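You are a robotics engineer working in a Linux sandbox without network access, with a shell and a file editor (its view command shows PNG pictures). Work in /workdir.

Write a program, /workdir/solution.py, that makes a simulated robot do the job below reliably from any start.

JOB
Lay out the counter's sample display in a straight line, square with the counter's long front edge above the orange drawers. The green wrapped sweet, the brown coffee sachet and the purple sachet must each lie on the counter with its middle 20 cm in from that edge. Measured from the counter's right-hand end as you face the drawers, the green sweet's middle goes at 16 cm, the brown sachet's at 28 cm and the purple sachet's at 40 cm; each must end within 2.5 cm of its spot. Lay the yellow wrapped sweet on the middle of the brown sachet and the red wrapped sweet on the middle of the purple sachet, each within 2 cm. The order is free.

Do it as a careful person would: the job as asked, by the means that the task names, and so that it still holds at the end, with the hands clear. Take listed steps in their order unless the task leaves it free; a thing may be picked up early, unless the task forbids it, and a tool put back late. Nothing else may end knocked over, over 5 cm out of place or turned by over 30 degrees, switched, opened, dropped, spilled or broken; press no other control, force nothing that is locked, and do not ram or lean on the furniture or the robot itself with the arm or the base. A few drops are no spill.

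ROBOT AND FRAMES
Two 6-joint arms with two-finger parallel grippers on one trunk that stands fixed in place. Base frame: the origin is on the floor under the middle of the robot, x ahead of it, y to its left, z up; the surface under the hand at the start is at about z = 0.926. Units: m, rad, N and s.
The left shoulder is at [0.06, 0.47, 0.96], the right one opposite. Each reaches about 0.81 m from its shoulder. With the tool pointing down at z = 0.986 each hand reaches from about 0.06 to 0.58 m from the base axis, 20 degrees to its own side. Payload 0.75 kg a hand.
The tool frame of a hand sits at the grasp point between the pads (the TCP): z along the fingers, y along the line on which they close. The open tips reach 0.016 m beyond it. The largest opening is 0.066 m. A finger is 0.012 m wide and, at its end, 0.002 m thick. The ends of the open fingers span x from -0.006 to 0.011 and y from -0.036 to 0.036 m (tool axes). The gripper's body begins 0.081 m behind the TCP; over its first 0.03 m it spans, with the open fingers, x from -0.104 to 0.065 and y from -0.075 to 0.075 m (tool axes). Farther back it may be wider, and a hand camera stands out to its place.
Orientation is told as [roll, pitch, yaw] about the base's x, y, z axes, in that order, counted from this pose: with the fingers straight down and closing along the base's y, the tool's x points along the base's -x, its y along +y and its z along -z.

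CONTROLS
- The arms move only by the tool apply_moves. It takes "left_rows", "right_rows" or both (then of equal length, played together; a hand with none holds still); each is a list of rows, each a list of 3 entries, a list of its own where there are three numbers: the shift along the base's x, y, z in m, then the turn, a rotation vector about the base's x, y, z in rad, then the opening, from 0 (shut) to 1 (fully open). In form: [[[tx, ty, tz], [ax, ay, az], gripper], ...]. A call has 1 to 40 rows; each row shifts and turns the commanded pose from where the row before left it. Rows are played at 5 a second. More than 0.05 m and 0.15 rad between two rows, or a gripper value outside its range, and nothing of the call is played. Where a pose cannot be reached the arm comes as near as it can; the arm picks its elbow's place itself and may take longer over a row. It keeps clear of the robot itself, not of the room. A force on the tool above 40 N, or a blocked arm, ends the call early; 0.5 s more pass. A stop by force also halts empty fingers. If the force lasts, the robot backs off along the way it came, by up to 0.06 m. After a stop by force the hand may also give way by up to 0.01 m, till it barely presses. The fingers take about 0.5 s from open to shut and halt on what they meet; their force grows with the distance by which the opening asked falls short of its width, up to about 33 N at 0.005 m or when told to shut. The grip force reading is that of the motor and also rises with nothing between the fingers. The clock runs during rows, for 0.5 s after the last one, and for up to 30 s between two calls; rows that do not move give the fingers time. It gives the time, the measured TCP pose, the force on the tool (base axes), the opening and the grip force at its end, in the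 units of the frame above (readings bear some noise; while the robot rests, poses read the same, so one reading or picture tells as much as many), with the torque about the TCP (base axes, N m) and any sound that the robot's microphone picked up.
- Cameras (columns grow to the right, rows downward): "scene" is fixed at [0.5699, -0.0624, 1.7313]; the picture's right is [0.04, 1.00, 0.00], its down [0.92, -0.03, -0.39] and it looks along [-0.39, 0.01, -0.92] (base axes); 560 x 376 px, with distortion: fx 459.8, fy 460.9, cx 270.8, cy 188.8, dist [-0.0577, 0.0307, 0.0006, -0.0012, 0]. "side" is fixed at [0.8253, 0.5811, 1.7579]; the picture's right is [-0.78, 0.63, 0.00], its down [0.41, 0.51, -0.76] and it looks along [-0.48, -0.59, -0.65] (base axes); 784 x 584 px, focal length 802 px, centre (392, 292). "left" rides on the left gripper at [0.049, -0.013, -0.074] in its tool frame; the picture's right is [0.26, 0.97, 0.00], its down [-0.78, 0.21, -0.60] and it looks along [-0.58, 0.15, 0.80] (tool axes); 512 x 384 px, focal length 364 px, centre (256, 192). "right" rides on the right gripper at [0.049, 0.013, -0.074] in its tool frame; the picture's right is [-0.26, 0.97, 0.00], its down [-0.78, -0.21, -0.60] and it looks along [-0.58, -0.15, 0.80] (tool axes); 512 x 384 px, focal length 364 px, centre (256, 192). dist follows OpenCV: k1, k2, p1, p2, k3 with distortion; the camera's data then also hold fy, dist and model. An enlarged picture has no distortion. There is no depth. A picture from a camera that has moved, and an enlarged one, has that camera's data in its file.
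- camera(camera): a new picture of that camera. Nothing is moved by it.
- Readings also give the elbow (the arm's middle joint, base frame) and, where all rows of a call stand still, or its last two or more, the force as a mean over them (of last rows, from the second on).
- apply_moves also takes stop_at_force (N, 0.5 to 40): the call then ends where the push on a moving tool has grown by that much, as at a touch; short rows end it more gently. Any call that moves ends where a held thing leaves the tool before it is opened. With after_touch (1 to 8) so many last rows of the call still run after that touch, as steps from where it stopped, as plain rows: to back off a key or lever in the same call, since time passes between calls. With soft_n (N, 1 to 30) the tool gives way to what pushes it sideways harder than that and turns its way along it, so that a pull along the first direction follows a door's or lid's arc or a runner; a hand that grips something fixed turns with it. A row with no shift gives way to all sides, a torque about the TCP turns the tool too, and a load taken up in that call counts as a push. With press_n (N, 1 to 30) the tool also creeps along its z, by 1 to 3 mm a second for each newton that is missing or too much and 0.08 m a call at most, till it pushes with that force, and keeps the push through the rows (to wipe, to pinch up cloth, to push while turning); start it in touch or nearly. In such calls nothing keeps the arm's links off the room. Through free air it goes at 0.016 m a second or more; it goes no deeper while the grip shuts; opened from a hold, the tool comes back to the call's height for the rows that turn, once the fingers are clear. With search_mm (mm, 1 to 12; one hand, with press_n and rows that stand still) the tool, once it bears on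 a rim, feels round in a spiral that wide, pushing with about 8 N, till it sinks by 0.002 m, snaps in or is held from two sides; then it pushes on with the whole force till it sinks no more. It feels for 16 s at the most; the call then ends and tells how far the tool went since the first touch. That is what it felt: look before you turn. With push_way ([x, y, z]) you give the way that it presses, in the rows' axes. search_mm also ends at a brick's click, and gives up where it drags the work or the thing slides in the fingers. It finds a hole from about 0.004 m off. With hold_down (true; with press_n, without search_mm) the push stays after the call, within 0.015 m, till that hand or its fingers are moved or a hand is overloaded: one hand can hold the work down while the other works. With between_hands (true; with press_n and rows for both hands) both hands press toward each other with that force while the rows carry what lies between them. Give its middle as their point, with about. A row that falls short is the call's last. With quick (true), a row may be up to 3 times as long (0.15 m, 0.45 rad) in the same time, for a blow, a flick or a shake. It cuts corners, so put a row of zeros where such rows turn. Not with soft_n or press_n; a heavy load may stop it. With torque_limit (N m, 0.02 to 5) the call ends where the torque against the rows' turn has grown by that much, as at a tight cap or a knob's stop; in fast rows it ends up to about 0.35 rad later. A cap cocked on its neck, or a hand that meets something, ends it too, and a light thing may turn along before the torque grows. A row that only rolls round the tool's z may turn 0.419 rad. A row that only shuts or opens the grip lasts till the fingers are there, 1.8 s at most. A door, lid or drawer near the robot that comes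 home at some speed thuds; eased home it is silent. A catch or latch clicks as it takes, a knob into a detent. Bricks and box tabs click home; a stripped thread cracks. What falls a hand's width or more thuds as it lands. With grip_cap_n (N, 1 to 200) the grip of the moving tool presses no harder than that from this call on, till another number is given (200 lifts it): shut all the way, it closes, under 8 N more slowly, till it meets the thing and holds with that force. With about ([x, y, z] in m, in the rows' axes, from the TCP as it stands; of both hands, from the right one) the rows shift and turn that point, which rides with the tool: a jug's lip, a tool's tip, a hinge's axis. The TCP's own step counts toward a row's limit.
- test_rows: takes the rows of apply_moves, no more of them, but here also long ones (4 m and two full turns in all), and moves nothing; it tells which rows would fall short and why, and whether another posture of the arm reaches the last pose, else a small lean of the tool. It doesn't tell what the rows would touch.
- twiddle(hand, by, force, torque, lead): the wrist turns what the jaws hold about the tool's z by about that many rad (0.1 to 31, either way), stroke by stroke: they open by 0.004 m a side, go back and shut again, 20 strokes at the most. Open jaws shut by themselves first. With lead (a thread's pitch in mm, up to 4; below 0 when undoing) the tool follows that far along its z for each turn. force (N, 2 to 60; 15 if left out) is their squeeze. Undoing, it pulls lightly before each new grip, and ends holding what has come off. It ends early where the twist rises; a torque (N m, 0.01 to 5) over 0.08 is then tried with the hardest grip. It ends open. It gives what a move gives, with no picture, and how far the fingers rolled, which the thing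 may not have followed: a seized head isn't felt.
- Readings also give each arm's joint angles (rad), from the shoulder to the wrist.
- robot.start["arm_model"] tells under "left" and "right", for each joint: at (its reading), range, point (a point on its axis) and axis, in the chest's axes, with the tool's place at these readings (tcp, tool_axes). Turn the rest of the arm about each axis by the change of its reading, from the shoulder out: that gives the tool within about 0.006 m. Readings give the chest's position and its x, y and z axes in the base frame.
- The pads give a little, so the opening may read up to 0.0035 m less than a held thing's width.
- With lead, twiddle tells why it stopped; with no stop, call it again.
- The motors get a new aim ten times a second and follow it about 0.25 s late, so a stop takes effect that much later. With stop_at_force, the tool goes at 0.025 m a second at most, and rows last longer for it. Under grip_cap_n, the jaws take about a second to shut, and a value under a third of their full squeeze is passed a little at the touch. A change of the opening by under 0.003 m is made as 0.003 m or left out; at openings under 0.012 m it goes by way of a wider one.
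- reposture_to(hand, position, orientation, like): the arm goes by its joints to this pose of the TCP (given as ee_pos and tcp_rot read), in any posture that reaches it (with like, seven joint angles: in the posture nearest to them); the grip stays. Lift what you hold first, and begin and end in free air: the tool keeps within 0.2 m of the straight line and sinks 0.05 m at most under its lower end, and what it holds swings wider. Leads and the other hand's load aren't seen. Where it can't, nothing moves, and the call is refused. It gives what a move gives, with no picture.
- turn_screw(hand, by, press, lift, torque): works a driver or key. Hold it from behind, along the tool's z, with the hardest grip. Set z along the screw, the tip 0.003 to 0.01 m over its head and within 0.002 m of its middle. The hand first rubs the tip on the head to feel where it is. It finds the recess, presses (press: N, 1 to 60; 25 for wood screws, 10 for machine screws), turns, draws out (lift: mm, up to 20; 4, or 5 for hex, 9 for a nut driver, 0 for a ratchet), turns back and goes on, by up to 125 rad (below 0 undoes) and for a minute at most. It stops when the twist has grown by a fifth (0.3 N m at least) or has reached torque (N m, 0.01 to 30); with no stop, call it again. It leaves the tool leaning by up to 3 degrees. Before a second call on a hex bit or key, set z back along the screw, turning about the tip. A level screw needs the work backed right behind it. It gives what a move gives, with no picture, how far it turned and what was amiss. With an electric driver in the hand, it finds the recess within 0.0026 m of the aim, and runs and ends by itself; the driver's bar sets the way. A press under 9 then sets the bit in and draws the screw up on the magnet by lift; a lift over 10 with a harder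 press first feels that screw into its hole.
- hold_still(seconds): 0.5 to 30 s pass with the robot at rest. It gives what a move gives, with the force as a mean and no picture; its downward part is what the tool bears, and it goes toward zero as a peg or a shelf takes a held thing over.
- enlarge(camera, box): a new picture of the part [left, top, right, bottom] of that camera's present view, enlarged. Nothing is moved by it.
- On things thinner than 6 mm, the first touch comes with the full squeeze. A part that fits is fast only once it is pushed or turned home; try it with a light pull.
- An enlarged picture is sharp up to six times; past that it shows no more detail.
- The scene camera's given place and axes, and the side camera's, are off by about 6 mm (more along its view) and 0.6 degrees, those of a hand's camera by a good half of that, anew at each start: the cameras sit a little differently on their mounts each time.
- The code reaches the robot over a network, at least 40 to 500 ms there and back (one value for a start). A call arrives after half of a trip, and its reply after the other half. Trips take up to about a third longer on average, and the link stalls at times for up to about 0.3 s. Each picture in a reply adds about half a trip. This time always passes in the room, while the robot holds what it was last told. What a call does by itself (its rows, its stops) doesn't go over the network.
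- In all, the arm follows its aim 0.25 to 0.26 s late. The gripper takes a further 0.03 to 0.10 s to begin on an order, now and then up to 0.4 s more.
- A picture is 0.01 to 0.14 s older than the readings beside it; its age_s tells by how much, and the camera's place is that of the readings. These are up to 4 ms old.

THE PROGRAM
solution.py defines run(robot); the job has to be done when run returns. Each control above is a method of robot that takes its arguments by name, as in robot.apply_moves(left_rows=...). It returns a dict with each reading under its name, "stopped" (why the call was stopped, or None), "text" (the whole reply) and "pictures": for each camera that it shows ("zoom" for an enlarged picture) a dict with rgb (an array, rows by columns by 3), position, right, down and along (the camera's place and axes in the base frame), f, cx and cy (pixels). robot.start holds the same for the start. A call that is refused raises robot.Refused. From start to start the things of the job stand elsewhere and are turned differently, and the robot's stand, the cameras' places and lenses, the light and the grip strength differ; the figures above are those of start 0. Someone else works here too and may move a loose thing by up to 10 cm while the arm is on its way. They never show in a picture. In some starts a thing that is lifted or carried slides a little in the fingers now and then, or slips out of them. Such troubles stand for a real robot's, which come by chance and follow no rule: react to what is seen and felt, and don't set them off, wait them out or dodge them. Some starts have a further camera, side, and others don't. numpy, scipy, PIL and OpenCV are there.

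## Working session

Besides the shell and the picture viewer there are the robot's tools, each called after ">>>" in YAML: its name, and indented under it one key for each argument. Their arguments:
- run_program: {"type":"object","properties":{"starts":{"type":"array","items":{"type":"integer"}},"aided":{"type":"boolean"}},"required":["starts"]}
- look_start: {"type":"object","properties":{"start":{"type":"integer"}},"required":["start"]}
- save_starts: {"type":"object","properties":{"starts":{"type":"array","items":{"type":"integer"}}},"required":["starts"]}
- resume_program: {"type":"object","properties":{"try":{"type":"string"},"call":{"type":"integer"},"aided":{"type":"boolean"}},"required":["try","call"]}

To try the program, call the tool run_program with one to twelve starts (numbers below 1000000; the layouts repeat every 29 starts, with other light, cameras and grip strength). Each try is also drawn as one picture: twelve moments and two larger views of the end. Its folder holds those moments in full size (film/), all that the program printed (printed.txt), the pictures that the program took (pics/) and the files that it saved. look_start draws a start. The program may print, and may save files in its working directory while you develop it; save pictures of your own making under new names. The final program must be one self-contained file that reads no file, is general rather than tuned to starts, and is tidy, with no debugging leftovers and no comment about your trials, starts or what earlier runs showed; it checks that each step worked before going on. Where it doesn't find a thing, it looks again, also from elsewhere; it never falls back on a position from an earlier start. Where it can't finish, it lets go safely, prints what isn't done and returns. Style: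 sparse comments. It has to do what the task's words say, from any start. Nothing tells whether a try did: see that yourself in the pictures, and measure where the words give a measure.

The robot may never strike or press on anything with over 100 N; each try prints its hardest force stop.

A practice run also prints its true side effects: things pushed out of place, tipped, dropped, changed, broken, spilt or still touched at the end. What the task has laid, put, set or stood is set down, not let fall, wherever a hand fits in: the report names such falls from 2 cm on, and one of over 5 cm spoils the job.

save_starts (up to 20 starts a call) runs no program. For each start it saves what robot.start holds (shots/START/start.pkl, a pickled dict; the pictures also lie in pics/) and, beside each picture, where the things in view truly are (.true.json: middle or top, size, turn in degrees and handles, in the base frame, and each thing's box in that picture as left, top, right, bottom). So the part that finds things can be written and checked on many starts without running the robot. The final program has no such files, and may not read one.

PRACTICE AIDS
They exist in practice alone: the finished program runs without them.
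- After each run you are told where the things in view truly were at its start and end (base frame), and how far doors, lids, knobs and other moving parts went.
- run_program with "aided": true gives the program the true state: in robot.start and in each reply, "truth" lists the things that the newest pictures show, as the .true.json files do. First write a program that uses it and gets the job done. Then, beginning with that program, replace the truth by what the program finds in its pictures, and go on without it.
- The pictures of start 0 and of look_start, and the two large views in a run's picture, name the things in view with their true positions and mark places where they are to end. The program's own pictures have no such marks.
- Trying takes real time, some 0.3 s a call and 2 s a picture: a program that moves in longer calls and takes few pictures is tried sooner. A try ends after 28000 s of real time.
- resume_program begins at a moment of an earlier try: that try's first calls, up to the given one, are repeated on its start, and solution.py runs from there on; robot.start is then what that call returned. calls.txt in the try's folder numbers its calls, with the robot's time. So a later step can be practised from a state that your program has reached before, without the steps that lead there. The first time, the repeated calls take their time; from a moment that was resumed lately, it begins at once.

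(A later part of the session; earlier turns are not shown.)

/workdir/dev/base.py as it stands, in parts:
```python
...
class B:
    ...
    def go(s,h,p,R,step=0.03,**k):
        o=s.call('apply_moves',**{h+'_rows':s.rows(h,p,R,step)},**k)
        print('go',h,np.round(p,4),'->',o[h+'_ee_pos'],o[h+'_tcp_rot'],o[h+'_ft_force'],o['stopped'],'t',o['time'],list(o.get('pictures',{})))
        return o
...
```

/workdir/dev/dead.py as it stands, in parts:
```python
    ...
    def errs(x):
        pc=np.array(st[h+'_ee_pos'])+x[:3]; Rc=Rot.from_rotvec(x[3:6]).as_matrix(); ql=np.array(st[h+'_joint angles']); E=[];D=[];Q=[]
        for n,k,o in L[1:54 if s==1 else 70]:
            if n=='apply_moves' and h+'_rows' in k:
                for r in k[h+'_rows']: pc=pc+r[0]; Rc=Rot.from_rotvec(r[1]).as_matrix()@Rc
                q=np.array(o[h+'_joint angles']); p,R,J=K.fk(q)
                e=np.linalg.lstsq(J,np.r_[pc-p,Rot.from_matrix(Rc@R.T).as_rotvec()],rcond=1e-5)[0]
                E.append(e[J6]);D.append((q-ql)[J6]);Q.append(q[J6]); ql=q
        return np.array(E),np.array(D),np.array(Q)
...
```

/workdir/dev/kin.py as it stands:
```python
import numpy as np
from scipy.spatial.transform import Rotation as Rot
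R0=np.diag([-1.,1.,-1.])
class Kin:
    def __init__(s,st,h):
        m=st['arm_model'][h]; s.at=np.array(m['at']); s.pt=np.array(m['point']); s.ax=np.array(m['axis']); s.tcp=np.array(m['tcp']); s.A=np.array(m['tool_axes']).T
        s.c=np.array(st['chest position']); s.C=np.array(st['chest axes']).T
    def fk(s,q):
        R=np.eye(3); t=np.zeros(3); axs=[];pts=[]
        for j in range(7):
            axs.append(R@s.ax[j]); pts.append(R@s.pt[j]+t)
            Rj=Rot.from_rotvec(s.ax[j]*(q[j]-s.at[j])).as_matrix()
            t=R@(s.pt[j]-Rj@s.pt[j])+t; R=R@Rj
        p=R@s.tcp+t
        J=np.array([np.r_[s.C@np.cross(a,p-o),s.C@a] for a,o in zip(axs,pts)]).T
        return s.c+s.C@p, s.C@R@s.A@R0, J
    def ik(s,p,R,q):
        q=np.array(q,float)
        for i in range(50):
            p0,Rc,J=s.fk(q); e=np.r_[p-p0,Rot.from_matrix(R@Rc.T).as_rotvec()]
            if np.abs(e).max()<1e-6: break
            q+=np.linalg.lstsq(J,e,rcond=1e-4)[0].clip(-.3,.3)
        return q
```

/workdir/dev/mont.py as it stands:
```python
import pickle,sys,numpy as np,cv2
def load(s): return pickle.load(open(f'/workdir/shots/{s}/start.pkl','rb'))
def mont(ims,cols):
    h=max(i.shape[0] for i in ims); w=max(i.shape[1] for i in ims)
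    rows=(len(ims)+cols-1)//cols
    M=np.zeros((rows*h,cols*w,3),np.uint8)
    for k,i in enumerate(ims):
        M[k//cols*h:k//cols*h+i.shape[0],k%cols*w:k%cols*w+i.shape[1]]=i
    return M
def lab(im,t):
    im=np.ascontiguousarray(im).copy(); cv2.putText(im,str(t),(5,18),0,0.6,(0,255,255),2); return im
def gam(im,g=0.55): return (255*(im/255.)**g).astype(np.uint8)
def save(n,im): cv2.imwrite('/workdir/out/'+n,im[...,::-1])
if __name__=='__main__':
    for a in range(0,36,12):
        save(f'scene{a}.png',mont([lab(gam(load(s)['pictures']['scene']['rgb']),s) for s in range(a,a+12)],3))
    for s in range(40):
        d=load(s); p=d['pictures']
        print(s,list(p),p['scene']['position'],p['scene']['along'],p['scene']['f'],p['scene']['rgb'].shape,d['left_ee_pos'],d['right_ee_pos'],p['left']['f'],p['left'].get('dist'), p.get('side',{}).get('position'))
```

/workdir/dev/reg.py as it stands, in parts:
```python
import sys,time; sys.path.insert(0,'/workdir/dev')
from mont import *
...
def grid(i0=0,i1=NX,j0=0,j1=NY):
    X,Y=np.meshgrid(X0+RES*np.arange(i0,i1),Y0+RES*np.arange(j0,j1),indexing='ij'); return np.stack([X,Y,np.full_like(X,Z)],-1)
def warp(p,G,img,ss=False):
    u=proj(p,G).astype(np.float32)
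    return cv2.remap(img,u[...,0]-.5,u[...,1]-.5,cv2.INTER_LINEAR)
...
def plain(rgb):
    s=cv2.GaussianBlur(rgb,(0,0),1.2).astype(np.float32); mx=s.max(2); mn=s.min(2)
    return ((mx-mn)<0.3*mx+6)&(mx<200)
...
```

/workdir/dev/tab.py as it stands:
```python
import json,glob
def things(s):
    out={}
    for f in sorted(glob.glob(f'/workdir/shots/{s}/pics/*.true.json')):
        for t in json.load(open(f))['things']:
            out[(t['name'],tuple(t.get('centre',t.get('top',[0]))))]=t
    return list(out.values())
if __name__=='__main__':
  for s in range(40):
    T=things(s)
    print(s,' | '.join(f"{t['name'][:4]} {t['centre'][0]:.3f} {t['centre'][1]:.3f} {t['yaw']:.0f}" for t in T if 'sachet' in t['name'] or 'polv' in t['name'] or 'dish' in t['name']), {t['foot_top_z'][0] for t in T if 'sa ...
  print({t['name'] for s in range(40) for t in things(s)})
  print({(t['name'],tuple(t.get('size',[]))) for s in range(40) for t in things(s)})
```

View /workdir/out/a.png

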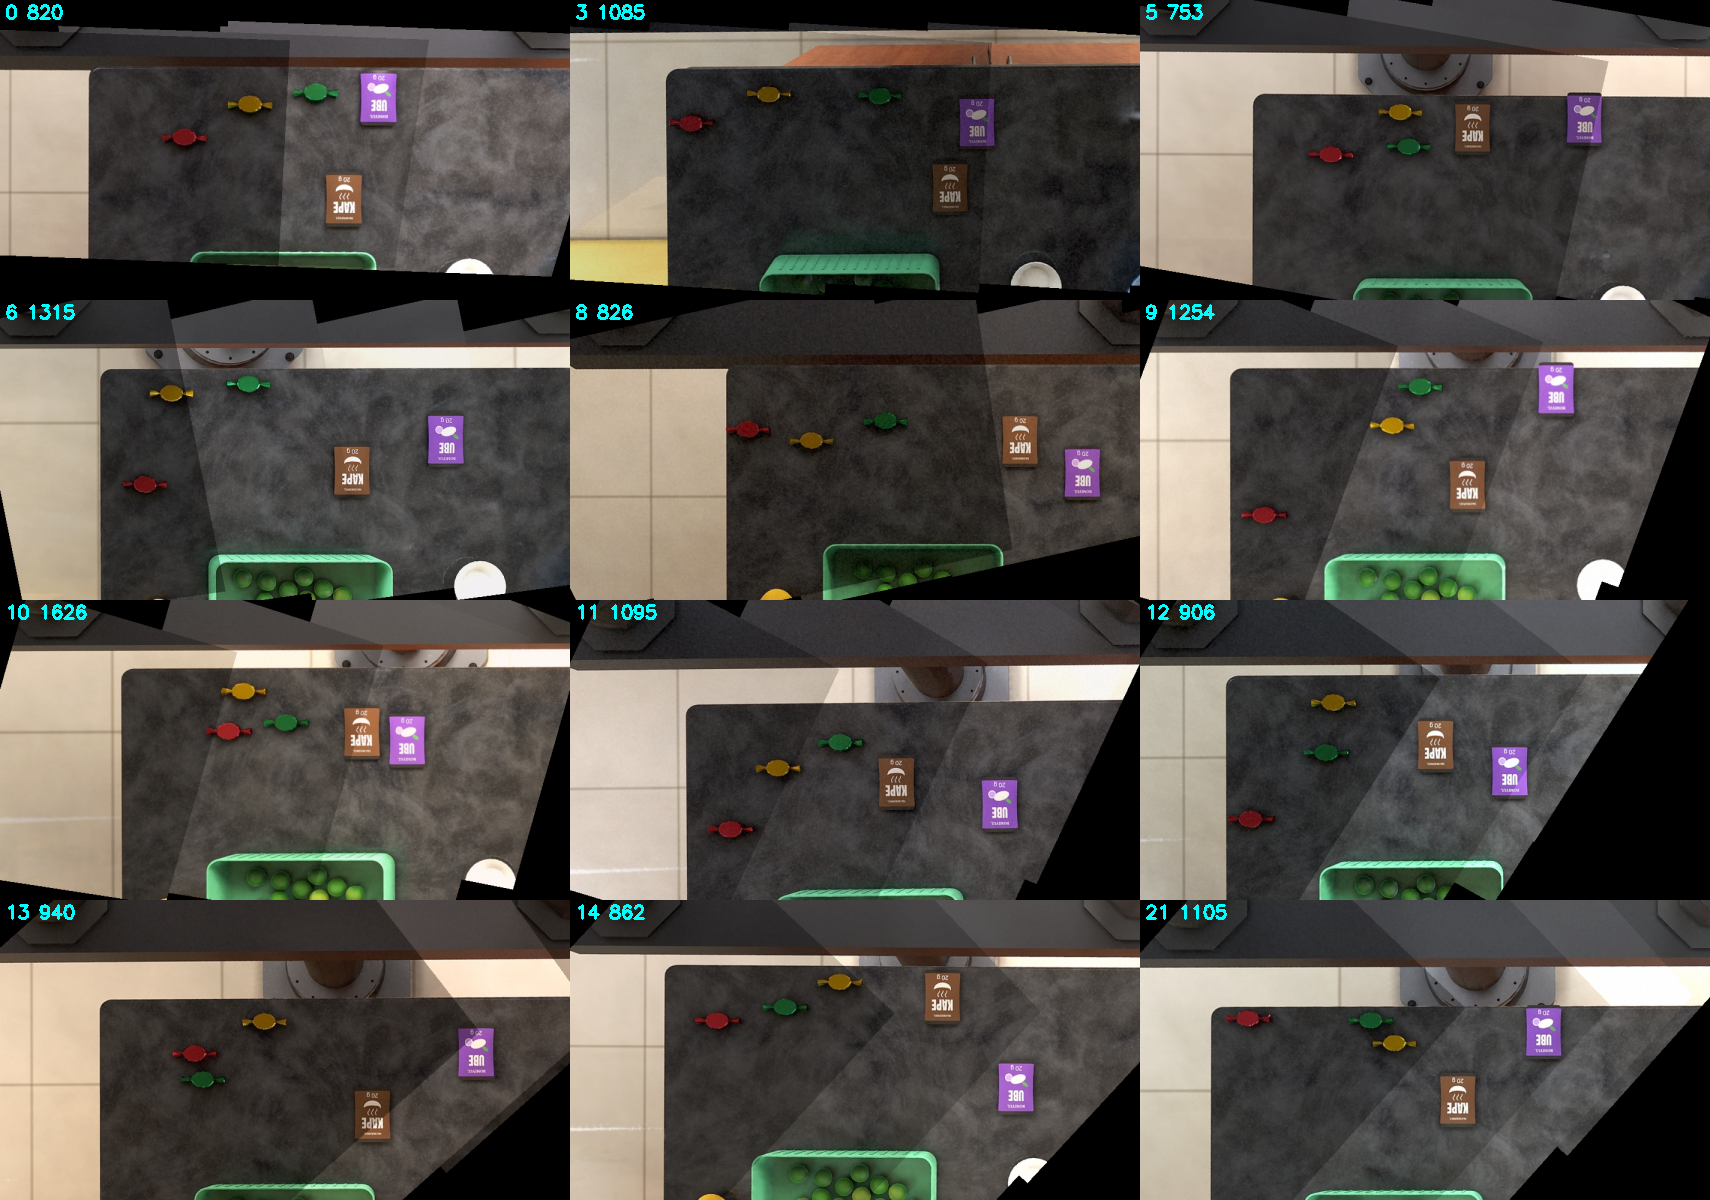

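View /workdir/out/b.png

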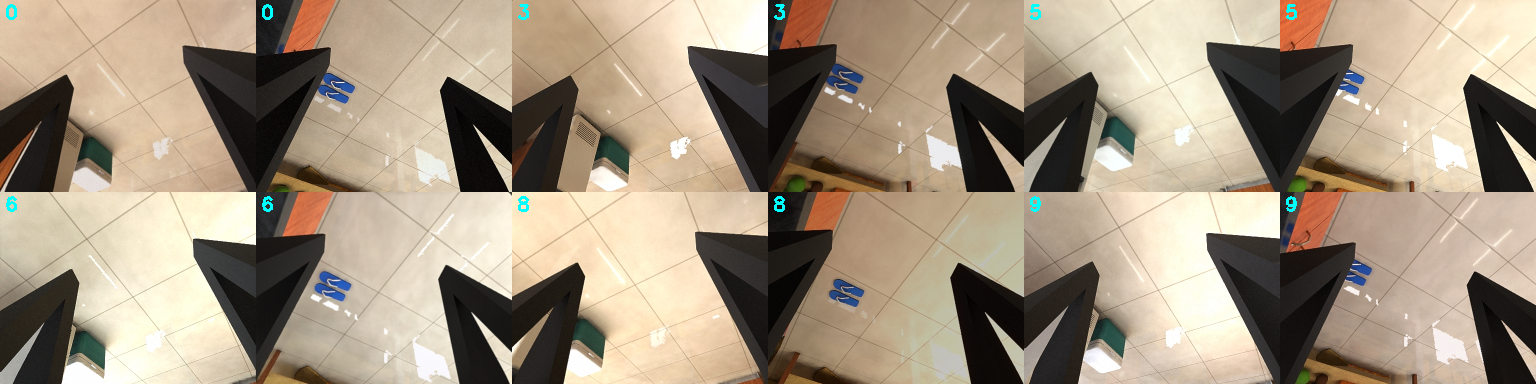

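```bash
cd /workdir; cat > dev/tips.py <<'E'
from reg import *
from kin import R0
np.set_printoptions(precision=2,suppress=True,linewidth=200)
def corners(rgb,h):
    im=rgb if h=='left' else rgb[:,::-1]
    g=cv2.resize(im.max(2).astype(np.float32),None,fx=4,fy=4,interpolation=cv2.INTER_CUBIC)
    lo=np.median(g[560:700,100:300]); hi=np.median(g[300:500,800:1200]); m=(g<(lo+hi)/2).astype(np.uint8)
    m=cv2.morphologyEx(m,cv2.MORPH_OPEN,np.ones((7,7)))
    out=[]
    for (x0,x1,y0,y1) in ((90,200,60,175),(340,440,110,240)):
        c=max(cv2.findContours(m[y0*4:y1*4,x0*4:x1*4].copy(),0,1)[0],key=len)
        a=cv2.approxPolyDP(c,5,True)[:,0]/4+[x0,y0]+.125
        out.append(a)
    return out
if __name__=='__main__':
  ims=[]
  for s in [0, 3, 5, 6, 8, 9, 10, 11, 12, 13, 14, 21]:
    L=pickle.load(open(f'runs/006_start{s}/log.pkl','rb'))
    for i,(n,k,o) in enumerate(L):
        if n=='camera' and k['camera']!='scene':
            h=k['camera']; p=o['pictures'][h]; c=corners(p['rgb'],h)
            if s in(0,3,5): print(s,h,[a.round(1).tolist() for a in c])
            if s in(0,6):
                st=L[i-1][2]; R=Rot.from_euler('xyz',st[h+'_tcp_rot']).as_matrix()@R0
                print(R.T@(p['position']-st[h+'_ee_pos'])*1000,(np.array([p['right'],p['down'],p['along']])@R*100).tolist())
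                im=p['rgb'] if h=='left' else p['rgb'][:,::-1]
                ims+=[cv2.resize(gam(im[60:180,70:190]),None,fx=3,fy=3),cv2.resize(gam(im[120:240,340:460]),None,fx=3,fy=3)]
  save('a.png',mont(ims[:4],4))
E
python3 dev/tips.py
```

```text
0 right [[[146.4, 92.1], [140.4, 90.9], [90.1, 96.6], [90.1, 174.9], [119.9, 174.9], [144.4, 126.1]], [[378.1, 149.6], [364.1, 175.6], [374.4, 228.6], [374.1, 233.9], [364.9, 239.9], [439.9, 239.9], [439.9, 181.9], [385.4, 151.4]]]
[ 48.15  13.68 -73.75] [[-25.663085722405327, 96.64643319229393, -0.01350599642405556], [-77.45604258582047, -20.58004200608522, -59.810043788408365], [-57.80723806948104, -15.348706991096892, 80.13634207074709]]
0 left [[[149.1, 95.9], [137.1, 95.1], [90.1, 101.6], [90.1, 174.9], [126.4, 174.9], [132.1, 171.1], [149.4, 174.9], [142.9, 170.1], [128.6, 168.6], [137.1, 150.9], [142.1, 147.9], [149.1, 148.1], [148.4, 146.1], [139.4, 146.6], [147.1, 130.1]], [[382.4, 153.9], [368.1, 179.9], [379.4, 238.9], [439.9, 239.9], [439.9, 184.4], [389.6, 155.6]]]
[ 48.33 -12.99 -73.59] [[26.246737238697154, 96.4954973589624, -0.09577979573845477], [-77.46207771844257, 21.004608505096236, -59.656165122220216], [-57.535980228263824, 15.730898318974113, 80.25494637248805]]
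3 right [[[160.4, 93.4], [152.6, 92.1], [90.1, 100.4], [90.1, 174.9], [134.9, 174.9], [156.9, 129.4]], [[394.6, 150.9], [378.9, 178.1], [388.6, 224.9], [377.4, 222.4], [377.4, 219.9], [375.9, 219.9], [350.6, 239.9], [365.6, 239.9], [377.9, 229.4], [381.1, 228.6], [390.9, 233.9], [392.1, 239.9], [439.9, 239.9], [439.9, 174.1], [400.1, 152.1]]]
3 left [[[90.1, 92.4], [90.1, 174.9], [108.9, 174.9], [114.9, 164.4], [118.9, 164.9], [118.4, 158.9], [124.6, 153.4], [133.1, 154.4], [142.9, 159.9], [131.1, 162.6], [130.6, 170.6], [128.1, 170.9], [128.6, 172.6], [133.4, 173.6], [131.9, 168.1], [134.9, 165.6], [141.1, 167.6], [158.4, 166.4], [178.1, 174.9], [155.9, 162.6], [154.4, 158.9], [147.4, 158.6], [131.4, 150.9], [122.1, 151.1], [133.6, 129.4], [142.4, 130.4], [155.1, 137.9], [154.4, 139.4], [144.9, 137.6], [139.6, 139.6], [139.6, 148.4], [137.6, 148.9], [137.6, 151.6], [141.4, 154.9], [144.6, 153.4], [141.4, 145.6], [143.9, 142.4], [153.6, 144.1], [168.9, 143.6], [185.4, 151.1], [185.4, 149.6], [145.4, 129.1], [134.6, 126.4], [137.4, 89.6], [126.6, 88.4]], [[370.4, 147.9], [356.6, 174.1], [369.4, 239.6], [439.9, 239.9], [439.9, 184.9], [379.1, 150.6]]]
5 right [[[146.9, 85.6], [136.1, 84.6], [90.1, 89.4], [90.1, 174.9], [116.4, 174.9], [144.4, 119.9]], [[377.1, 143.9], [362.9, 170.4], [366.1, 193.4], [340.1, 215.9], [340.1, 239.9], [349.1, 239.9], [345.4, 228.1], [346.4, 224.6], [368.4, 203.1], [369.4, 214.9], [370.9, 215.1], [369.9, 218.4], [371.9, 218.9], [370.6, 221.9], [374.1, 229.1], [372.6, 232.4], [374.4, 232.9], [374.4, 239.4], [428.9, 239.9], [427.9, 236.1], [431.4, 239.9], [439.9, 239.9], [439.9, 175.4], [436.6, 173.1], [439.9, 174.1], [439.9, 164.6], [435.6, 169.9], [436.9, 172.4], [434.6, 172.6], [381.6, 144.4]]]
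5 left [[[146.1, 90.1], [139.1, 88.4], [90.1, 93.9], [90.1, 174.9], [119.6, 174.9], [121.4, 169.1], [136.9, 168.4], [152.9, 174.9], [152.9, 173.4], [125.9, 160.6], [127.6, 156.4], [130.4, 156.4], [131.6, 147.4], [133.4, 145.9], [150.9, 146.9], [150.9, 145.4], [137.1, 138.1], [143.9, 123.6]], [[381.4, 148.4], [366.4, 175.6], [379.4, 239.9], [439.9, 239.9], [439.9, 178.9], [390.1, 151.4]]]
[ 48.21  11.78 -73.49] [[-25.630148549172276, 96.65773721333491, 0.05405687054827748], [-77.50028306813807, -20.517772807213127, -59.77178116293721], [-57.76632540427872, -15.36963961080281, 80.16530126882219]]
[ 46.94 -13.04 -74.2 ] [[26.022131756505434, 96.55794966937059, 0.06336003762731288], [-77.54445040040028, 20.92978016450934, -59.56521731988534], [-57.533985799735795, 15.441696900665825, 80.3198199376951]]
```

View /workdir/out/a.png

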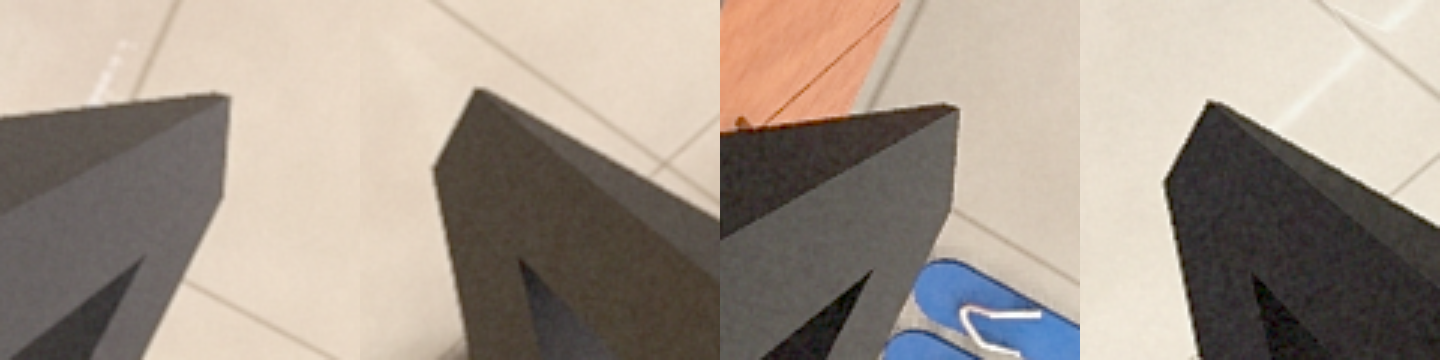

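```bash
cd /workdir; cat > dev/stats.py <<'E'
from reg import *
from tab import things
np.set_printoptions(precision=2,suppress=True,linewidth=200)
# hue/sat of things after white balance, scene zooms
def hsv(im,ok):
    wb=np.median(im[ok],0); x=im*(wb.mean()/wb)
    return cv2.cvtColor((x/255).astype(np.float32),cv2.COLOR_RGB2HSV),wb
rows={}
for run,ss in (('006',[0, 3, 5, 6, 8, 9, 10, 11, 12, 13, 14, 21]),('005',[1,2,7,4])):
  for s in ss:
    L=pickle.load(open(f'runs/{run}_start{s}/log.pkl','rb')); G=grid()
    T=[t for t in things(s) if 'sachet' in t['name'] or 'polv' in t['name']]
    T.sort(key=lambda t:t['name'])
    for p in [o['pictures']['zoom'] for n,k,o in L if n=='enlarge']:
        im=warp(p,G,p['rgb'].astype(np.float32)); ins=warp(p,G,np.ones(p['rgb'].shape[:2],np.float32))>.99
        ok=ins&plain(im)&(G[...,0]>0.3)&(G[...,0]<0.5)&(G[...,1]>-0.22)
        if ok.sum()<2000: continue
        H,wb=hsv(im,ok)
        rows.setdefault('counter',[]).append(np.r_[0,0,0,np.percentile(H[ok][:,1],[50,99,99.9]),np.percentile(H[ok][:,2]*255/wb.mean(),[1,50,99.9]),wb.mean()])
        for t in T:
            r=0.045 if 'sachet' in t['name'] else 0.028
            near=(np.hypot(*(G[...,:2]-t['centre'][:2]).transpose(2,0,1))<r)
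            if ins[near].mean()<1: continue
            m=cv2.erode((near&(H[...,1]>0.3)).astype(np.uint8),np.ones((3,3)))>0
            if m.sum()<150: print('weak',s,t['name']); continue
            h=(H[m][:,0]+40)%360-40; k=t['name'][:3] if 'sach' in t['name'] else ['red','yel','gre'][int(np.median(h)>20)+int(np.median(h)>90)]
            rows.setdefault(k,[]).append(np.r_[np.percentile(h,[15,50,85]),np.percentile(H[m][:,1],[15,50,85]),np.percentile(H[m][:,2]*255/wb.mean(),[15,50,85]),wb.mean()])
for k,v in rows.items(): print(k,len(v),'\n  min',np.min(v,0),'\n  max',np.max(v,0))
E
python3 dev/stats.py
```

```text
counter 80 
  min [ 0.    0.    0.    0.02  0.08  0.11  0.24  1.01  1.4  14.59] 
  max [ 0.    0.    0.    0.11  0.67  1.    0.7   1.06  9.12 70.76]
yel 34 
  min [31.42 37.77 39.59  0.66  0.96  1.    0.28  3.08  3.17 14.59] 
  max [ 42.21  43.73 135.02   0.95   0.99   1.     4.05   4.61   4.94  68.22]
red 28 
  min [-4.2  -2.39 -1.64  0.75  0.85  0.86  0.42  2.69  2.75 14.59] 
  max [-1.82 -0.39  1.76  0.87  0.92  0.97  3.5   3.84  4.06 62.35]
cof 31 
  min [20.03 21.54 22.23  0.58  0.64  0.66  1.85  2.12  2.31 14.59] 
  max [23.59 24.25 27.28  0.65  0.73  0.8   2.32  2.61  2.81 70.03]
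ube 32 
  min [263.2  264.03 264.9    0.57   0.62   0.65   3.44   3.64   3.84  19.6 ] 
  max [271.17 271.98 272.89   0.68   0.7    0.72   4.36   4.97   5.36  70.76]
gre 31 
  min [121.18 129.35 132.78   0.67   0.79   0.81   0.48   1.58   1.63  14.59] 
  max [134.75 136.54 140.93   0.79   0.86   0.95   1.88   2.1    2.36  70.76]
```

```bash
cd /workdir; cat > dev/fitf.py <<'E'
from reg import *
from kin import R0
from scipy.optimize import minimize
from scipy.ndimage import map_coordinates
np.set_printoptions(precision=2,suppress=True,linewidth=200)
Ms=[]
for s in range(40):
    d=load(s)
    for h in ('left','right'):
        p=d['pictures'][h]; R=Rot.from_euler('xyz',d[h+'_tcp_rot']).as_matrix()@R0
        Ms.append(np.r_[R.T@(p['position']-d[h+'_ee_pos'])*1000,(np.array([p['right'],p['down'],p['along']])@R).ravel()])
Ms=np.array(Ms); print(Ms[::2].mean(0),Ms[::2].std(0)[:3])
mount={'left':Ms[::2].mean(0),'right':Ms[1::2].mean(0)}
def outline(par,n=12):
    w,z,k,t,m,k2=par; L=0.018; segs=[]
    for s in (-1,1):
        y=0.033
        P=np.array([[w+k2*L,s*(y+t+m*L),z-L],[w,s*(y+t),z],[w,s*y,z],[-w,s*y,z],[-w-k*L,s*y,z-L]])
        segs.append(P)
    return segs
def score(g,h,par,sh):
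    m=mount[h]; A=m[3:].reshape(3,3); tot=[]
    for s,P in zip((-1,1),outline(par)):
        q=(P-m[:3]/1000-sh)@A.T; u=q[:,:2]/q[:,2:]*363.8+[255.5,191.5]
        for a,b,n in ((0,1,16),(1,2,3),(2,3,12),(3,4,16)):
            t=(np.arange(n)+.5)[:,None]/n; c=u[a]+(u[b]-u[a])*t; d=u[b]-u[a]; nn=np.array([d[1],-d[0]])/np.linalg.norm(d)*-s
            tot.append(map_coordinates(g,(c+1.5*nn).T[::-1],order=1)-map_coordinates(g,(c-1.5*nn).T[::-1],order=1))
    return np.concatenate(tot).mean()
pics=[]
for s in [0, 3, 5, 6, 8, 9, 10, 11, 12, 13, 14, 21]:
    for n,k,o in pickle.load(open(f'runs/006_start{s}/log.pkl','rb')):
        if n=='camera' and k['camera']!='scene': pics.append((k['camera'],o['pictures'][k['camera']]['rgb'].max(2).astype(np.float32)))
par=np.array([0.005,0.016,0.3,0.002,0.3,0.3]); SH=np.zeros((len(pics),3))
for sig in (6,3,1.5,1,1):
    G=[cv2.GaussianBlur(g,(0,0),sig) for h,g in pics]
    for i,(h,_) in enumerate(pics):
        SH[i]=minimize(lambda x:-score(G[i],h,par,x),SH[i],method='Nelder-Mead',options=dict(initial_simplex=SH[i]+np.r_[np.zeros((1,3)),np.eye(3)*0.0005*sig],xatol=1e-5,fatol=1e-3)).x
    fr=[0,2,3,4,5]
    def f(x):
        p=par.copy(); p[fr]=x; return -sum(score(G[i],h,p,SH[i]) for i,(h,_) in enumerate(pics))
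    if sig<6: par[fr]=minimize(f,par[fr],method='Nelder-Mead',options=dict(maxfev=200)).x
    print(sig,par*[1000,1000,1,1000,1,1],SH.mean(0)*1000,SH.std(0)*1000,f(par[fr])/24)
print(SH[::2].mean(0)*1000,SH[1::2].mean(0)*1000,np.abs(SH).max(0)*1000)
E
python3 dev/fitf.py
```

```text
[ 48.57 -12.74 -73.77   0.26   0.97  -0.    -0.78   0.21  -0.6   -0.58   0.15   0.8 ] [0.57 0.57 0.22]
6 [ 5.  16.   0.3  2.   0.3  0.3] [-3.59  0.06  1.48] [2.02 2.19 3.28] -30.209831
3 [ 5.14 16.    0.17  2.69  0.37  0.22] [-3.46  0.04  0.87] [2.05 2.24 3.29] -58.62544
1.5 [ 5.12 16.    0.15  2.46  0.41  0.21] [-3.32  0.08  0.25] [2.09 2.24 3.33] -98.71967
1 [ 5.09 16.    0.15  2.41  0.39  0.21] [-3.31  0.08  0.09] [2.09 2.24 3.33] -119.83759
1 [ 5.1  16.    0.15  2.26  0.39  0.21] [-3.34  0.08  0.06] [2.08 2.24 3.33] -120.25121
[-3.29  0.66 -1.51] [-3.39 -0.5   1.62] [8.   5.47 6.96]
```

```bash
cd /workdir; cat > main.py <<'E'
"""Lays out the sample display on the counter.

The scene camera gives a top view of the counter: its corner, the five things and a map of
the stone's speckle. Matching a hand camera's picture to that map tells where the fingers
truly are. One thing is moved at a time, and the counter is looked over after each move.
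"""
import itertools
from collections import namedtuple

import cv2
import numpy as np
from scipy.ndimage import map_coordinates
from scipy.optimize import least_squares, minimize
from scipy.spatial.transform import Rotation

TOP = 0.926
CELL = 0.001
MAP_ORIGIN = np.array([0.08, -0.62])
MAP_SHAPE = (620, 1240)

UP = np.array([0.0, 0.0, 1.0])
FINGERS_DOWN = np.diag([-1.0, 1.0, -1.0])
FULL_OPENING = 0.066
PINCH = np.array([0.003, 0.0, 0.012])
TIP_CORNERS = np.array(list(itertools.product((-0.003, 0.009), (-0.033, 0.033), (0.016,))))
BODY_CORNERS = np.array(list(itertools.product((-0.104, -0.02, 0.07), (-0.075, 0.0, 0.075), (-0.075,))))
CLUTTER_HEIGHT = 0.088

Shape = namedtuple("Shape", "length width height opening grip_force tip_height")
SACHET = Shape(0.088, 0.056, 0.009, 0.066, 5.0, 0.0015)
SWEET = Shape(0.075, 0.026, 0.013, 0.042, 4.0, 0.0025)

Thing = namedtuple("Thing", "name shape hues saturation from_end base")
BROWN = Thing("brown sachet", SACHET, (11, 32), 0.38, 0.28, None)
PURPLE = Thing("purple sachet", SACHET, (245, 295), 0.33, 0.40, None)
GREEN = Thing("green sweet", SWEET, (112, 160), 0.50, 0.16, None)
RED = Thing("red sweet", SWEET, (-22, 9), 0.48, None, PURPLE)
YELLOW = Thing("yellow sweet", SWEET, (33, 60), 0.55, None, BROWN)
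THINGS = (BROWN, PURPLE, GREEN, RED, YELLOW)
FROM_FRONT = 0.20

Plan = namedtuple("Plan", "cost arm pick_yaw lean roll goal")


class Setback(Exception):
    """A step did not work; the counter has to be looked over again."""


# Geometry

def turn(rotvec):
    return Rotation.from_rotvec(rotvec).as_matrix()


def turn_between(start, end):
    return Rotation.from_matrix(end @ start.T).as_rotvec()


def heading(yaw):
    return np.array([np.cos(yaw), np.sin(yaw)])


def axis_angle(angle):
    return (angle + np.pi / 2) % np.pi - np.pi / 2


def tool_axes(yaw, lean=0.0, roll=0.0):
    return turn([0, 0, yaw]) @ turn([0, -lean, 0]) @ turn([roll, 0, 0]) @ FINGERS_DOWN


def pinch_position(xy, tip_height, axes):
    """TCP position that puts the pinch over xy, with the lowest tip that far above the counter."""
    return np.r_[xy[:2] - (axes @ PINCH)[:2], TOP + tip_height - (TIP_CORNERS @ axes[2]).min()]


def overlap(pose_a, size_a, pose_b, size_b):
    boxes = [((1000 * p[0], 1000 * p[1]), (1000 * s[0], 1000 * s[1]), np.degrees(p[2]))
             for p, s in ((pose_a, size_a), (pose_b, size_b))]
    return cv2.rotatedRectangleIntersection(*boxes)[0] != cv2.INTERSECT_NONE


def finger_outline(side, opening, length):
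    """Outline of a finger near its end in tool axes, as a hand's camera sees it."""
    y = opening / 2
    return np.array([[0.0082 + 0.21 * length, side * (y + 0.0023 + 0.39 * length), 0.016 - length],
                     [0.0082, side * (y + 0.0023), 0.016],
                     [0.0082, side * y, 0.016],
                     [-0.002, side * y, 0.016],
                     [-0.002 - 0.15 * length, side * y, 0.016 - length]])


# Pictures

def blur(image, sigma):
    return cv2.GaussianBlur(image.astype(np.float32), (0, 0), sigma)


def shrink(mask, size):
    return cv2.erode(mask.astype(np.uint8), np.ones((size, size), np.uint8)) > 0


def grow(mask, size):
    return cv2.dilate(mask.astype(np.uint8), np.ones((size, size), np.uint8)) > 0


def sample(image, cells):
    return map_coordinates(image, np.moveaxis(cells, -1, 0), order=1)


class Window:
    """A rectangle of map cells; rows run along x, columns along y."""

    def __init__(self, middle=None, half=None):
        low, high = np.zeros(2, int), np.array(MAP_SHAPE)
        if middle is not None:
            low = np.clip((middle[:2] - half - MAP_ORIGIN) / CELL, 0, high - 64).astype(int)
            high = np.clip((middle[:2] + half - MAP_ORIGIN) / CELL, low + 64, high).astype(int)
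        self.low = low
        self.origin = MAP_ORIGIN + CELL * low
        self.xy = self.origin + CELL * np.moveaxis(np.indices(high - low), 0, -1)

    def cells(self, xy):
        return (xy - self.origin) / CELL

    def points(self, z):
        return np.dstack([self.xy, np.full(self.xy.shape[:2], z)])


class View:
    """A picture with its camera; clear marks the pixels that no finger hides."""

    def __init__(self, picture):
        self.f = picture["f"]
        self.centre = np.array([picture["cx"], picture["cy"]]) - 0.5
        self.position = np.array(picture["position"], float)
        self.axes = np.array([picture["right"], picture["down"], picture["along"]], float)
        self.rgb = np.asarray(picture["rgb"], np.float32)
        if picture.get("dist") is not None:
            cx, cy = self.centre
            lens = np.array([[self.f, 0, cx], [0, picture.get("fy", self.f), cy], [0, 0, 1]])
            ideal = np.array([[self.f, 0, cx], [0, self.f, cy], [0, 0, 1]])
            self.rgb = cv2.undistort(self.rgb, lens, np.array(picture["dist"], float), None, ideal)
        self.clear = np.ones(self.rgb.shape[:2], np.float32)

    def pixels(self, points):
        local = (points - self.position) @ self.axes.T
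        return self.centre + self.f * local[..., :2] / np.maximum(local[..., 2:], 1e-3)

    def ground(self, pixels, z=TOP):
        rays = self.axes[2] + ((pixels - self.centre) / self.f) @ self.axes[:2]
        return self.position + rays * (z - self.position[2]) / np.minimum(rays[..., 2:], -0.05)

    def from_above(self, window, z=TOP):
        """The picture laid onto a level plane, and which cells of it are seen."""
        points = window.points(z)
        pixels = self.pixels(points).astype(np.float32)
        rgb = cv2.remap(blur(self.rgb, 0.6), pixels, None, cv2.INTER_LINEAR)
        seen = cv2.remap(self.clear, pixels, None, cv2.INTER_LINEAR) > 0.99
        rays = points - self.position
        return rgb, seen & (np.hypot(rays[..., 0], rays[..., 1]) < -2.4 * rays[..., 2])


def is_stone(rgb):
    smooth = blur(rgb, 1.2)
    high, low = smooth.max(2), smooth.min(2)
    return (high - low < 0.3 * high + 6) & (high < 200)


def speckle(rgb, usable):
    weight = usable.astype(np.float32)

    def local_mean(image, sigma):
        return blur(image * weight, sigma) / (blur(weight, sigma) + 1e-4)

    grey = np.log(rgb.mean(2) + 10)
    detail = (local_mean(grey, 0.8) - local_mean(grey, 5)) * weight
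    return (detail / np.sqrt(local_mean(detail ** 2, 6) + 1e-5)).clip(-2.5, 2.5)


def balanced_hsv(rgb, usable):
    """Hue, saturation and value with the counter's stone as grey of value 1."""
    stone = usable & is_stone(rgb)
    grey = np.median(rgb[stone], 0) + 1 if stone.sum() > 500 else np.full(3, 45.0)
    return cv2.cvtColor((rgb / grey).astype(np.float32), cv2.COLOR_RGB2HSV)


def likeness(hsv, thing):
    low, high = thing.hues
    off_hue = np.abs((hsv[..., 0] - (low + high) / 2 + 180) % 360 - 180)
    return ((((high - low) / 2 - off_hue) / 4 + 0.5).clip(0, 1)
            * ((hsv[..., 1] - thing.saturation) / 0.16 + 0.5).clip(0, 1)
            * ((hsv[..., 2] - 0.55) / 0.4).clip(0, 1)).astype(np.float32)


def stencil(shape, along, across):
    """1 on the thing's coloured outline, -1 on a band around it."""
    along, across = np.abs(along), np.abs(across)
    if shape is SACHET:
        beyond = np.maximum(along - 0.0385, across - 0.0262 - 1.2 * along ** 2)
    else:
        body = (np.hypot(along / 0.018, across / 0.0135) - 1) * 0.0145
        beyond = np.minimum(body, np.maximum(along - 0.037, across - 0.002 - 0.25 * (along - 0.02).clip(0)))
    return np.where(beyond < 0, 1.0, np.where(beyond < 0.005, -1.0, 0.0)).astype(np.float32)


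def fit_outline(shape, colour, seen, window):
    """Pose (x, y, yaw of the long axis) of the outline that fits the colour best, or None."""
    evidence = (colour - 0.3) * seen
    coarse = blur(evidence, 1.5)[::2, ::2]
    u, v = 2 * CELL * (np.indices((57, 57)) - 28)
    best, pose = -np.inf, None
    for yaw in np.radians(np.arange(-90, 90, 10)):
        c, s = heading(yaw)
        score = cv2.filter2D(coarse, -1, stencil(shape, c * u + s * v, c * v - s * u), borderType=cv2.BORDER_CONSTANT)
        i, j = np.unravel_index(score.argmax(), score.shape)
        if score[i, j] > best:
            best, pose = score[i, j], np.r_[window.xy[2 * i, 2 * j], yaw]

    u, v = CELL * (np.indices((100, 80)).reshape(2, -1) - [[49.5], [39.5]])
    sign = stencil(shape, u, v)
    u, v, sign = u[sign != 0], v[sign != 0], sign[sign != 0]

    def under(image, pose):
        c, s = heading(pose[2])
        return sample(image, window.cells(pose[:2] + np.c_[c * u - s * v, s * u + c * v]))

    fine = blur(evidence, 1.0)
    simplex = pose + np.r_[np.zeros((1, 3)), np.diag([0.002, 0.002, 0.08])]
    pose = minimize(lambda p: -under(fine, p) @ sign, pose, method="Nelder-Mead",
                    options={"initial_simplex": simplex, "xatol": 2e-4, "fatol": 0.5}).x
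    visible, shown = under(seen.astype(np.float32), pose) > 0.5, under(colour, pose)
    inside, around = shown[visible & (sign > 0)], shown[visible & (sign < 0)]
    if len(inside) < 0.45 * (sign > 0).sum() or len(around) < 0.25 * (sign < 0).sum():
        return None
    if inside.mean() - around.mean() < (0.33 if shape is SACHET else 0.45):
        return None
    return np.r_[pose[:2], axis_angle(pose[2])]


def match_patches(reference, image, usable, window, half, reach):
    """Places in the image, where their speckle lies in the reference, and how well it fits."""
    margin = half + reach
    reference = np.pad(reference, margin)
    image = np.pad(image, half)
    cover = cv2.blur(usable.astype(np.float32), (2 * half + 1,) * 2, borderType=cv2.BORDER_CONSTANT)
    found = []
    for i, j in 10 * np.argwhere(cover[::10, ::10] > 0.55):
        row, column = window.low + (i, j)
        score = cv2.matchTemplate(reference[row:row + 2 * margin + 1, column:column + 2 * margin + 1],
                                  image[i:i + 2 * half + 1, j:j + 2 * half + 1], cv2.TM_CCORR)
        a, b = np.unravel_index(score.argmax(), score.shape)
        if min(a, b) > 0 and max(a, b) < 2 * reach:
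            peaks = np.array([score[a - 1:a + 2, b], score[a, b - 1:b + 2]])
            shift = np.array([a, b]) - reach + (peaks @ [1, 0, -1]) / (2 * (peaks @ [1, -2, 1]) - 1e-6)
            found.append([*window.xy[i, j], *(window.xy[i, j] + CELL * shift), score[a, b] / (2 * half + 1) ** 2])
    found = np.array(found).reshape(-1, 5)
    return found[:, :2], found[:, 2:4], found[:, 4]


# The counter

def enlarged_tiles(robot, camera, rows, columns):
    whole = View(robot.start["pictures"][camera])
    size = whole.rgb.shape[1::-1]
    xs, ys = np.linspace(0.17, 0.63, rows + 1), np.linspace(-0.48, 0.52, columns + 1)
    views = []
    for i, j in itertools.product(range(rows), range(columns)):
        corners = itertools.product(xs[i:i + 2] + [-0.015, 0.015], ys[j:j + 2] + [-0.015, 0.015], [TOP])
        pixels = whole.pixels(np.array(list(corners)))
        low, high = pixels.min(0).clip(0, size), pixels.max(0).clip(0, size)
        if (high - low).min() > 20:
            reply = robot.enlarge(camera=camera, box=[int(v) for v in (*low, *high)])
            views.append(View(reply["pictures"]["zoom"]))
    return views


def blend(layers, masks):
    weight = sum(mask.astype(np.float32) for mask in masks)
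    return sum(layer * mask for layer, mask in zip(layers, masks)) / np.maximum(weight, 1), weight > 0


def find_corner(tops, window):
    """The counter's front right corner and the yaw of the way in from its front edge, or None."""
    masks = [shrink(seen, 9) for _, seen in tops]
    slopes = [np.array([np.gradient(blur(np.log(rgb[..., c] + 12), 1.3)) for c in range(3)]) for rgb, _ in tops]
    slope, seen = blend(slopes, masks)
    seen = seen.astype(np.float32)

    def lines(yaw, inward, sideways):
        u, v = np.meshgrid(inward, sideways, indexing="ij")
        c, s = heading(yaw)
        return window.cells(np.dstack([c * u - s * v, s * u + c * v]))

    # The right-hand end: a long step from the bright floor to the dark stone.
    darkening = (-slope[:, 1].mean(0)).clip(0, 0.2)
    sideways, yaws = np.arange(-0.52, -0.08, CELL), np.radians(np.arange(-15, 15.1, 0.25))
    votes = np.array([sample(darkening, lines(yaw, np.arange(0.26, 0.56, 0.004), sideways)).mean(0) for yaw in yaws])
    k, j = np.unravel_index(blur(votes, 1.0).argmax(), votes.shape)
    if votes[k, j] < 0.04:
        return None
    end_yaw, end = yaws[k], sideways[j]

    # The front edge: the innermost line that runs on for most of the way from that end.
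    inward, yaws = np.arange(0.14, 0.42, CELL), end_yaw + np.radians(np.arange(-2, 2.1, 0.2))
    support = []
    for yaw in yaws:
        cells = lines(yaw, inward, end + 0.02 + 0.002 * np.arange(16 * 20))
        step = np.array([sample(slope[c, 0], cells).reshape(-1, 16, 20).mean(2) for c in range(3)])
        step = np.abs(step).max(0) + 2 * np.abs(step[0] - step[2])
        whole = sample(seen, cells).reshape(-1, 16, 20).min(2) > 0.5
        support.append([np.percentile(s[w], 35) if w.sum() >= 6 else 0.0 for s, w in zip(step, whole)])
    support = np.array(support)
    profile = support.max(0)
    clear = np.flatnonzero(profile > max(3.5 * np.median(profile[-80:]), 0.12 * profile.max()))
    if not len(clear):
        return None
    first = max(clear[-1] - 7, 0)
    i = first + profile[first:clear[-1] + 1].argmax()
    front_yaw = yaws[support[:, i].argmax()]
    normals = np.array([heading(front_yaw), heading(end_yaw + np.pi / 2)])
    return np.linalg.solve(normals, [inward[i], end]), front_yaw


class Counter:
    """The counter's corner, its speckle and what else stands on it."""

    def __init__(self, views):
        self.window = Window()
        tops = [view.from_above(self.window) for view in views]
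        corner = find_corner(tops, self.window) if tops else None
        if corner is None:
            raise Setback("the counter's edges were not found")
        self.corner, self.yaw = corner
        self.axes = np.array([heading(self.yaw), heading(self.yaw + np.pi / 2)])
        surface = self.holds(self.window.xy, 0.006)
        stone = [shrink(seen & surface & is_stone(rgb), 7) for rgb, seen in tops]
        self.speckle, _ = blend([speckle(rgb, usable) for (rgb, _), usable in zip(tops, stone)], stone)
        colours = [balanced_hsv(rgb, seen & surface) for rgb, seen in tops]
        odd = [(c[..., 2] > 3) | ((c[..., 1] > 0.4) & (c[..., 2] > 1.5)) for c in colours]
        self.clutter = shrink((blend(odd, [seen for _, seen in tops])[0] > 0.4) & surface, 3)

    def holds(self, xy, margin):
        return ((xy - self.corner) @ self.axes.T).min(-1) > margin

    def spot(self, from_front, from_end):
        return np.r_[self.corner + np.array([from_front, from_end]) @ self.axes, self.yaw]

    def note_clutter(self, poses):
        for thing, pose in poses.items():
            self.clutter &= np.linalg.norm(self.window.xy - pose[:2], axis=2) > thing.shape.length / 2 + 0.015
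        self.clutter = grow(self.clutter, 21)

    def cluttered(self, points):
        i, j = self.window.cells(points[..., :2]).clip(0, np.array(MAP_SHAPE) - 1).astype(int).T
        return self.clutter[i, j]

    def find(self, views, things, window=None, floor=0.0):
        """Poses of those of the things that the views show, lying that far above the counter."""
        window = window or self.window
        tops = [view.from_above(window, TOP + floor + 0.006) for view in views]
        near = self.holds(window.xy, -0.025)
        surface = self.holds(window.xy, 0.0)
        colours = [balanced_hsv(rgb, seen & surface) for rgb, seen in tops]
        poses = {}
        for thing in things:
            colour, seen = blend([likeness(hsv, thing) for hsv in colours], [seen for _, seen in tops])
            pose = fit_outline(thing.shape, colour * near, seen, window)
            if pose is not None and self.holds(pose[:2], 0.0):
                poses[thing] = pose
        return poses


# The arms

class Arm:
    """One arm. Poses are in the map's frame; error is the true pose less the one that is read."""

    def __init__(self, robot, side):
        self.robot, self.side = robot, side
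        self.outward = 1 if side == "left" else -1
        start = robot.start
        model = start["arm_model"][side]
        chest, chest_axes = np.array(start["chest position"]), np.array(start["chest axes"])
        self.zero = np.array(model["at"])
        self.pivots = chest + np.array(model["point"]) @ chest_axes
        self.hinges = np.array(model["axis"]) @ chest_axes
        self.tcp = chest + np.array(model["tcp"]) @ chest_axes
        self.tool = (np.array(model["tool_axes"]) @ chest_axes).T
        self.shoulder, elbow, wrist = self.pivots[[1, 3, 5]]
        self.reach = np.linalg.norm(elbow - self.shoulder) + np.linalg.norm(wrist - elbow)
        self.tool_length = np.linalg.norm(self.tcp - wrist)
        self.take_readings(start)
        view = View(start["pictures"][side])
        self.nominal_mount = (view.position - self.read_position) @ self.read_axes
        self.mount = self.nominal_mount
        self.mount_axes = view.axes @ self.read_axes
        self.error = np.zeros(6)
        self.placed = False
        self.play = np.zeros(7)
        self.slack = np.zeros(7)
        self.opening = FULL_OPENING
        self.load = None

    def take_readings(self, reply):
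        self.read_position = np.array(reply[self.side + "_ee_pos"])
        self.read_axes = Rotation.from_euler("xyz", reply[self.side + "_tcp_rot"]).as_matrix() @ FINGERS_DOWN
        self.joints = np.array(reply[self.side + "_joint angles"])
        self.width = reply[self.side + "_gripper_width"]

    @property
    def position(self):
        return self.read_position + self.error[:3]

    @property
    def axes(self):
        return turn(self.error[3:]) @ self.read_axes

    @property
    def tip_height(self):
        return self.position[2] + (TIP_CORNERS @ self.axes[2]).min() - TOP

    def forward(self, joints):
        rotation, shift, lines = np.eye(3), np.zeros(3), []
        steps = turn(self.hinges * (joints - self.zero)[:, None])
        for pivot, hinge, step in zip(self.pivots, self.hinges, steps):
            lines.append((rotation @ pivot + shift, rotation @ hinge))
            rotation, shift = rotation @ step, shift + rotation @ (pivot - step @ pivot)
        position = rotation @ self.tcp + shift
        pivots, hinges = np.array(lines).swapaxes(0, 1)
        return position, rotation @ self.tool, np.c_[np.cross(hinges, position - pivots), hinges].T

    def inverse(self, position, axes, joints):
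        for _ in range(30):
            now, now_axes, jacobian = self.forward(joints)
            miss = np.r_[position - now, turn_between(now_axes, axes)]
            if np.abs(miss).max() < 2e-5:
                return joints
            joints = joints + (jacobian.T @ np.linalg.solve(jacobian @ jacobian.T + 1e-5 * np.eye(6), miss)).clip(-0.2, 0.2)
        raise Setback(f"a pose is beyond the {self.side} arm's reach")

    def stretch(self, position, axes):
        """How near a pose comes to the arm's full reach, as a share of it."""
        wrist = position - self.error[:3] - self.tool_length * turn(-self.error[3:]) @ axes[:, 2]
        return np.linalg.norm(wrist - self.shoulder) / self.reach

    def play_rows(self, rows, **options):
        grip = float(self.opening / FULL_OPENING)
        for first in range(0, len(rows), 40):
            part = [[list(map(float, shift)), list(map(float, rotvec)), grip] for shift, rotvec in rows[first:first + 40]]
            reply = self.robot.apply_moves(**{self.side + "_rows": part}, **options)
            self.take_readings(reply)
            if reply["stopped"]:
                self.slack = np.zeros(7)
                raise Setback(reply["stopped"])

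    def follow(self, path):
        """Goes through these joint angles, each aimed ahead by its joint's play."""
        rows, joints, slack = [], self.joints, self.slack
        last = self.forward(joints + slack)
        for aim in path:
            slack = (slack + 8 * (aim - joints)).clip(-self.play, self.play)
            joints, pose = aim, self.forward(aim + slack)
            shift, rotvec = pose[0] - last[0], turn_between(last[1], pose[1])
            parts = int(max(np.linalg.norm(shift) / 0.048, np.linalg.norm(rotvec) / 0.145)) + 1
            rows += [(shift / parts, rotvec / parts)] * parts
            last = pose
        self.play_rows(rows + [(np.zeros(3), np.zeros(3))])
        self.slack = (slack + joints - self.joints).clip(-self.play, self.play)

    def move(self, position, axes=None, step=0.03):
        """Goes in a straight line; the turn about the vertical never passes through the back."""
        shift = position - self.position
        start, start_axes, _ = self.forward(self.joints)
        now = self.axes
        axes = now if axes is None else axes
        yaw = np.arctan2(-axes[0, 1], axes[1, 1]) - np.arctan2(-now[0, 1], now[1, 1])
        tilt = turn_between(now, turn(-yaw * UP) @ axes)
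        count = int(max(np.linalg.norm(shift) / step, (abs(yaw) + np.linalg.norm(tilt)) / (4 * step))) + 1
        skew = turn(self.error[3:])
        path = [self.joints]
        for share in np.arange(1, count + 1) / count:
            rotation = skew.T @ turn(share * yaw * UP) @ turn(share * tilt) @ skew
            path.append(self.inverse(start + share * shift, rotation @ start_axes, path[-1]))
        self.follow(path[1:])

    def settle(self, position, axes, tolerance, step=0.01):
        for _ in range(5):
            miss = position - self.position
            if np.abs(miss).max() < tolerance and np.linalg.norm(turn_between(self.axes, axes)) < 0.025:
                return
            self.move(position, axes, step)

    def lower(self, position, axes):
        """Comes down in shrinking steps, until it is there or something bears the hand."""
        stalls = 0
        for _ in range(9):
            gap = self.position[2] - position[2]
            if gap < 0.001 or stalls == 2:
                break
            self.move(position + UP * (0.35 * gap if gap > 0.006 else 0.0), axes, 0.006)
            stalls = stalls + 1 if self.position[2] - position[2] > 0.85 * gap else 0
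        return self.position[2] - position[2]

    def rise(self, tip_height, step=0.012):
        for _ in range(3):
            if self.tip_height < tip_height - 0.004:
                self.move(self.position + UP * (tip_height - self.tip_height), step=step)

    def set_grip(self, opening, rows, **options):
        self.opening = opening
        self.play_rows([(np.zeros(3), np.zeros(3))] * rows, **options)

    def rest(self):
        position = np.array([0.24, 0.56 * self.outward, TOP + 0.19])
        if np.linalg.norm(self.position - position) > 0.05:
            self.rise(0.07)
            self.opening = FULL_OPENING
            self.move(position, tool_axes(0.0), 0.04)

    def feel_play(self):
        """Measures how far each joint trails its aim, from the motion lost in a reversal."""
        swing = 0.1 * np.linalg.norm(self.hinges, axis=1)
        self.follow([self.joints + swing * share for share in (0.25, 0.5)])
        before = self.joints
        self.follow([before - swing * share for share in (0.25, 0.5, 0.75, 1.0)])
        self.play = ((swing - (before - self.joints)) / 2).clip(0.0, 0.03)
        self.slack = -self.play

    def picture(self):
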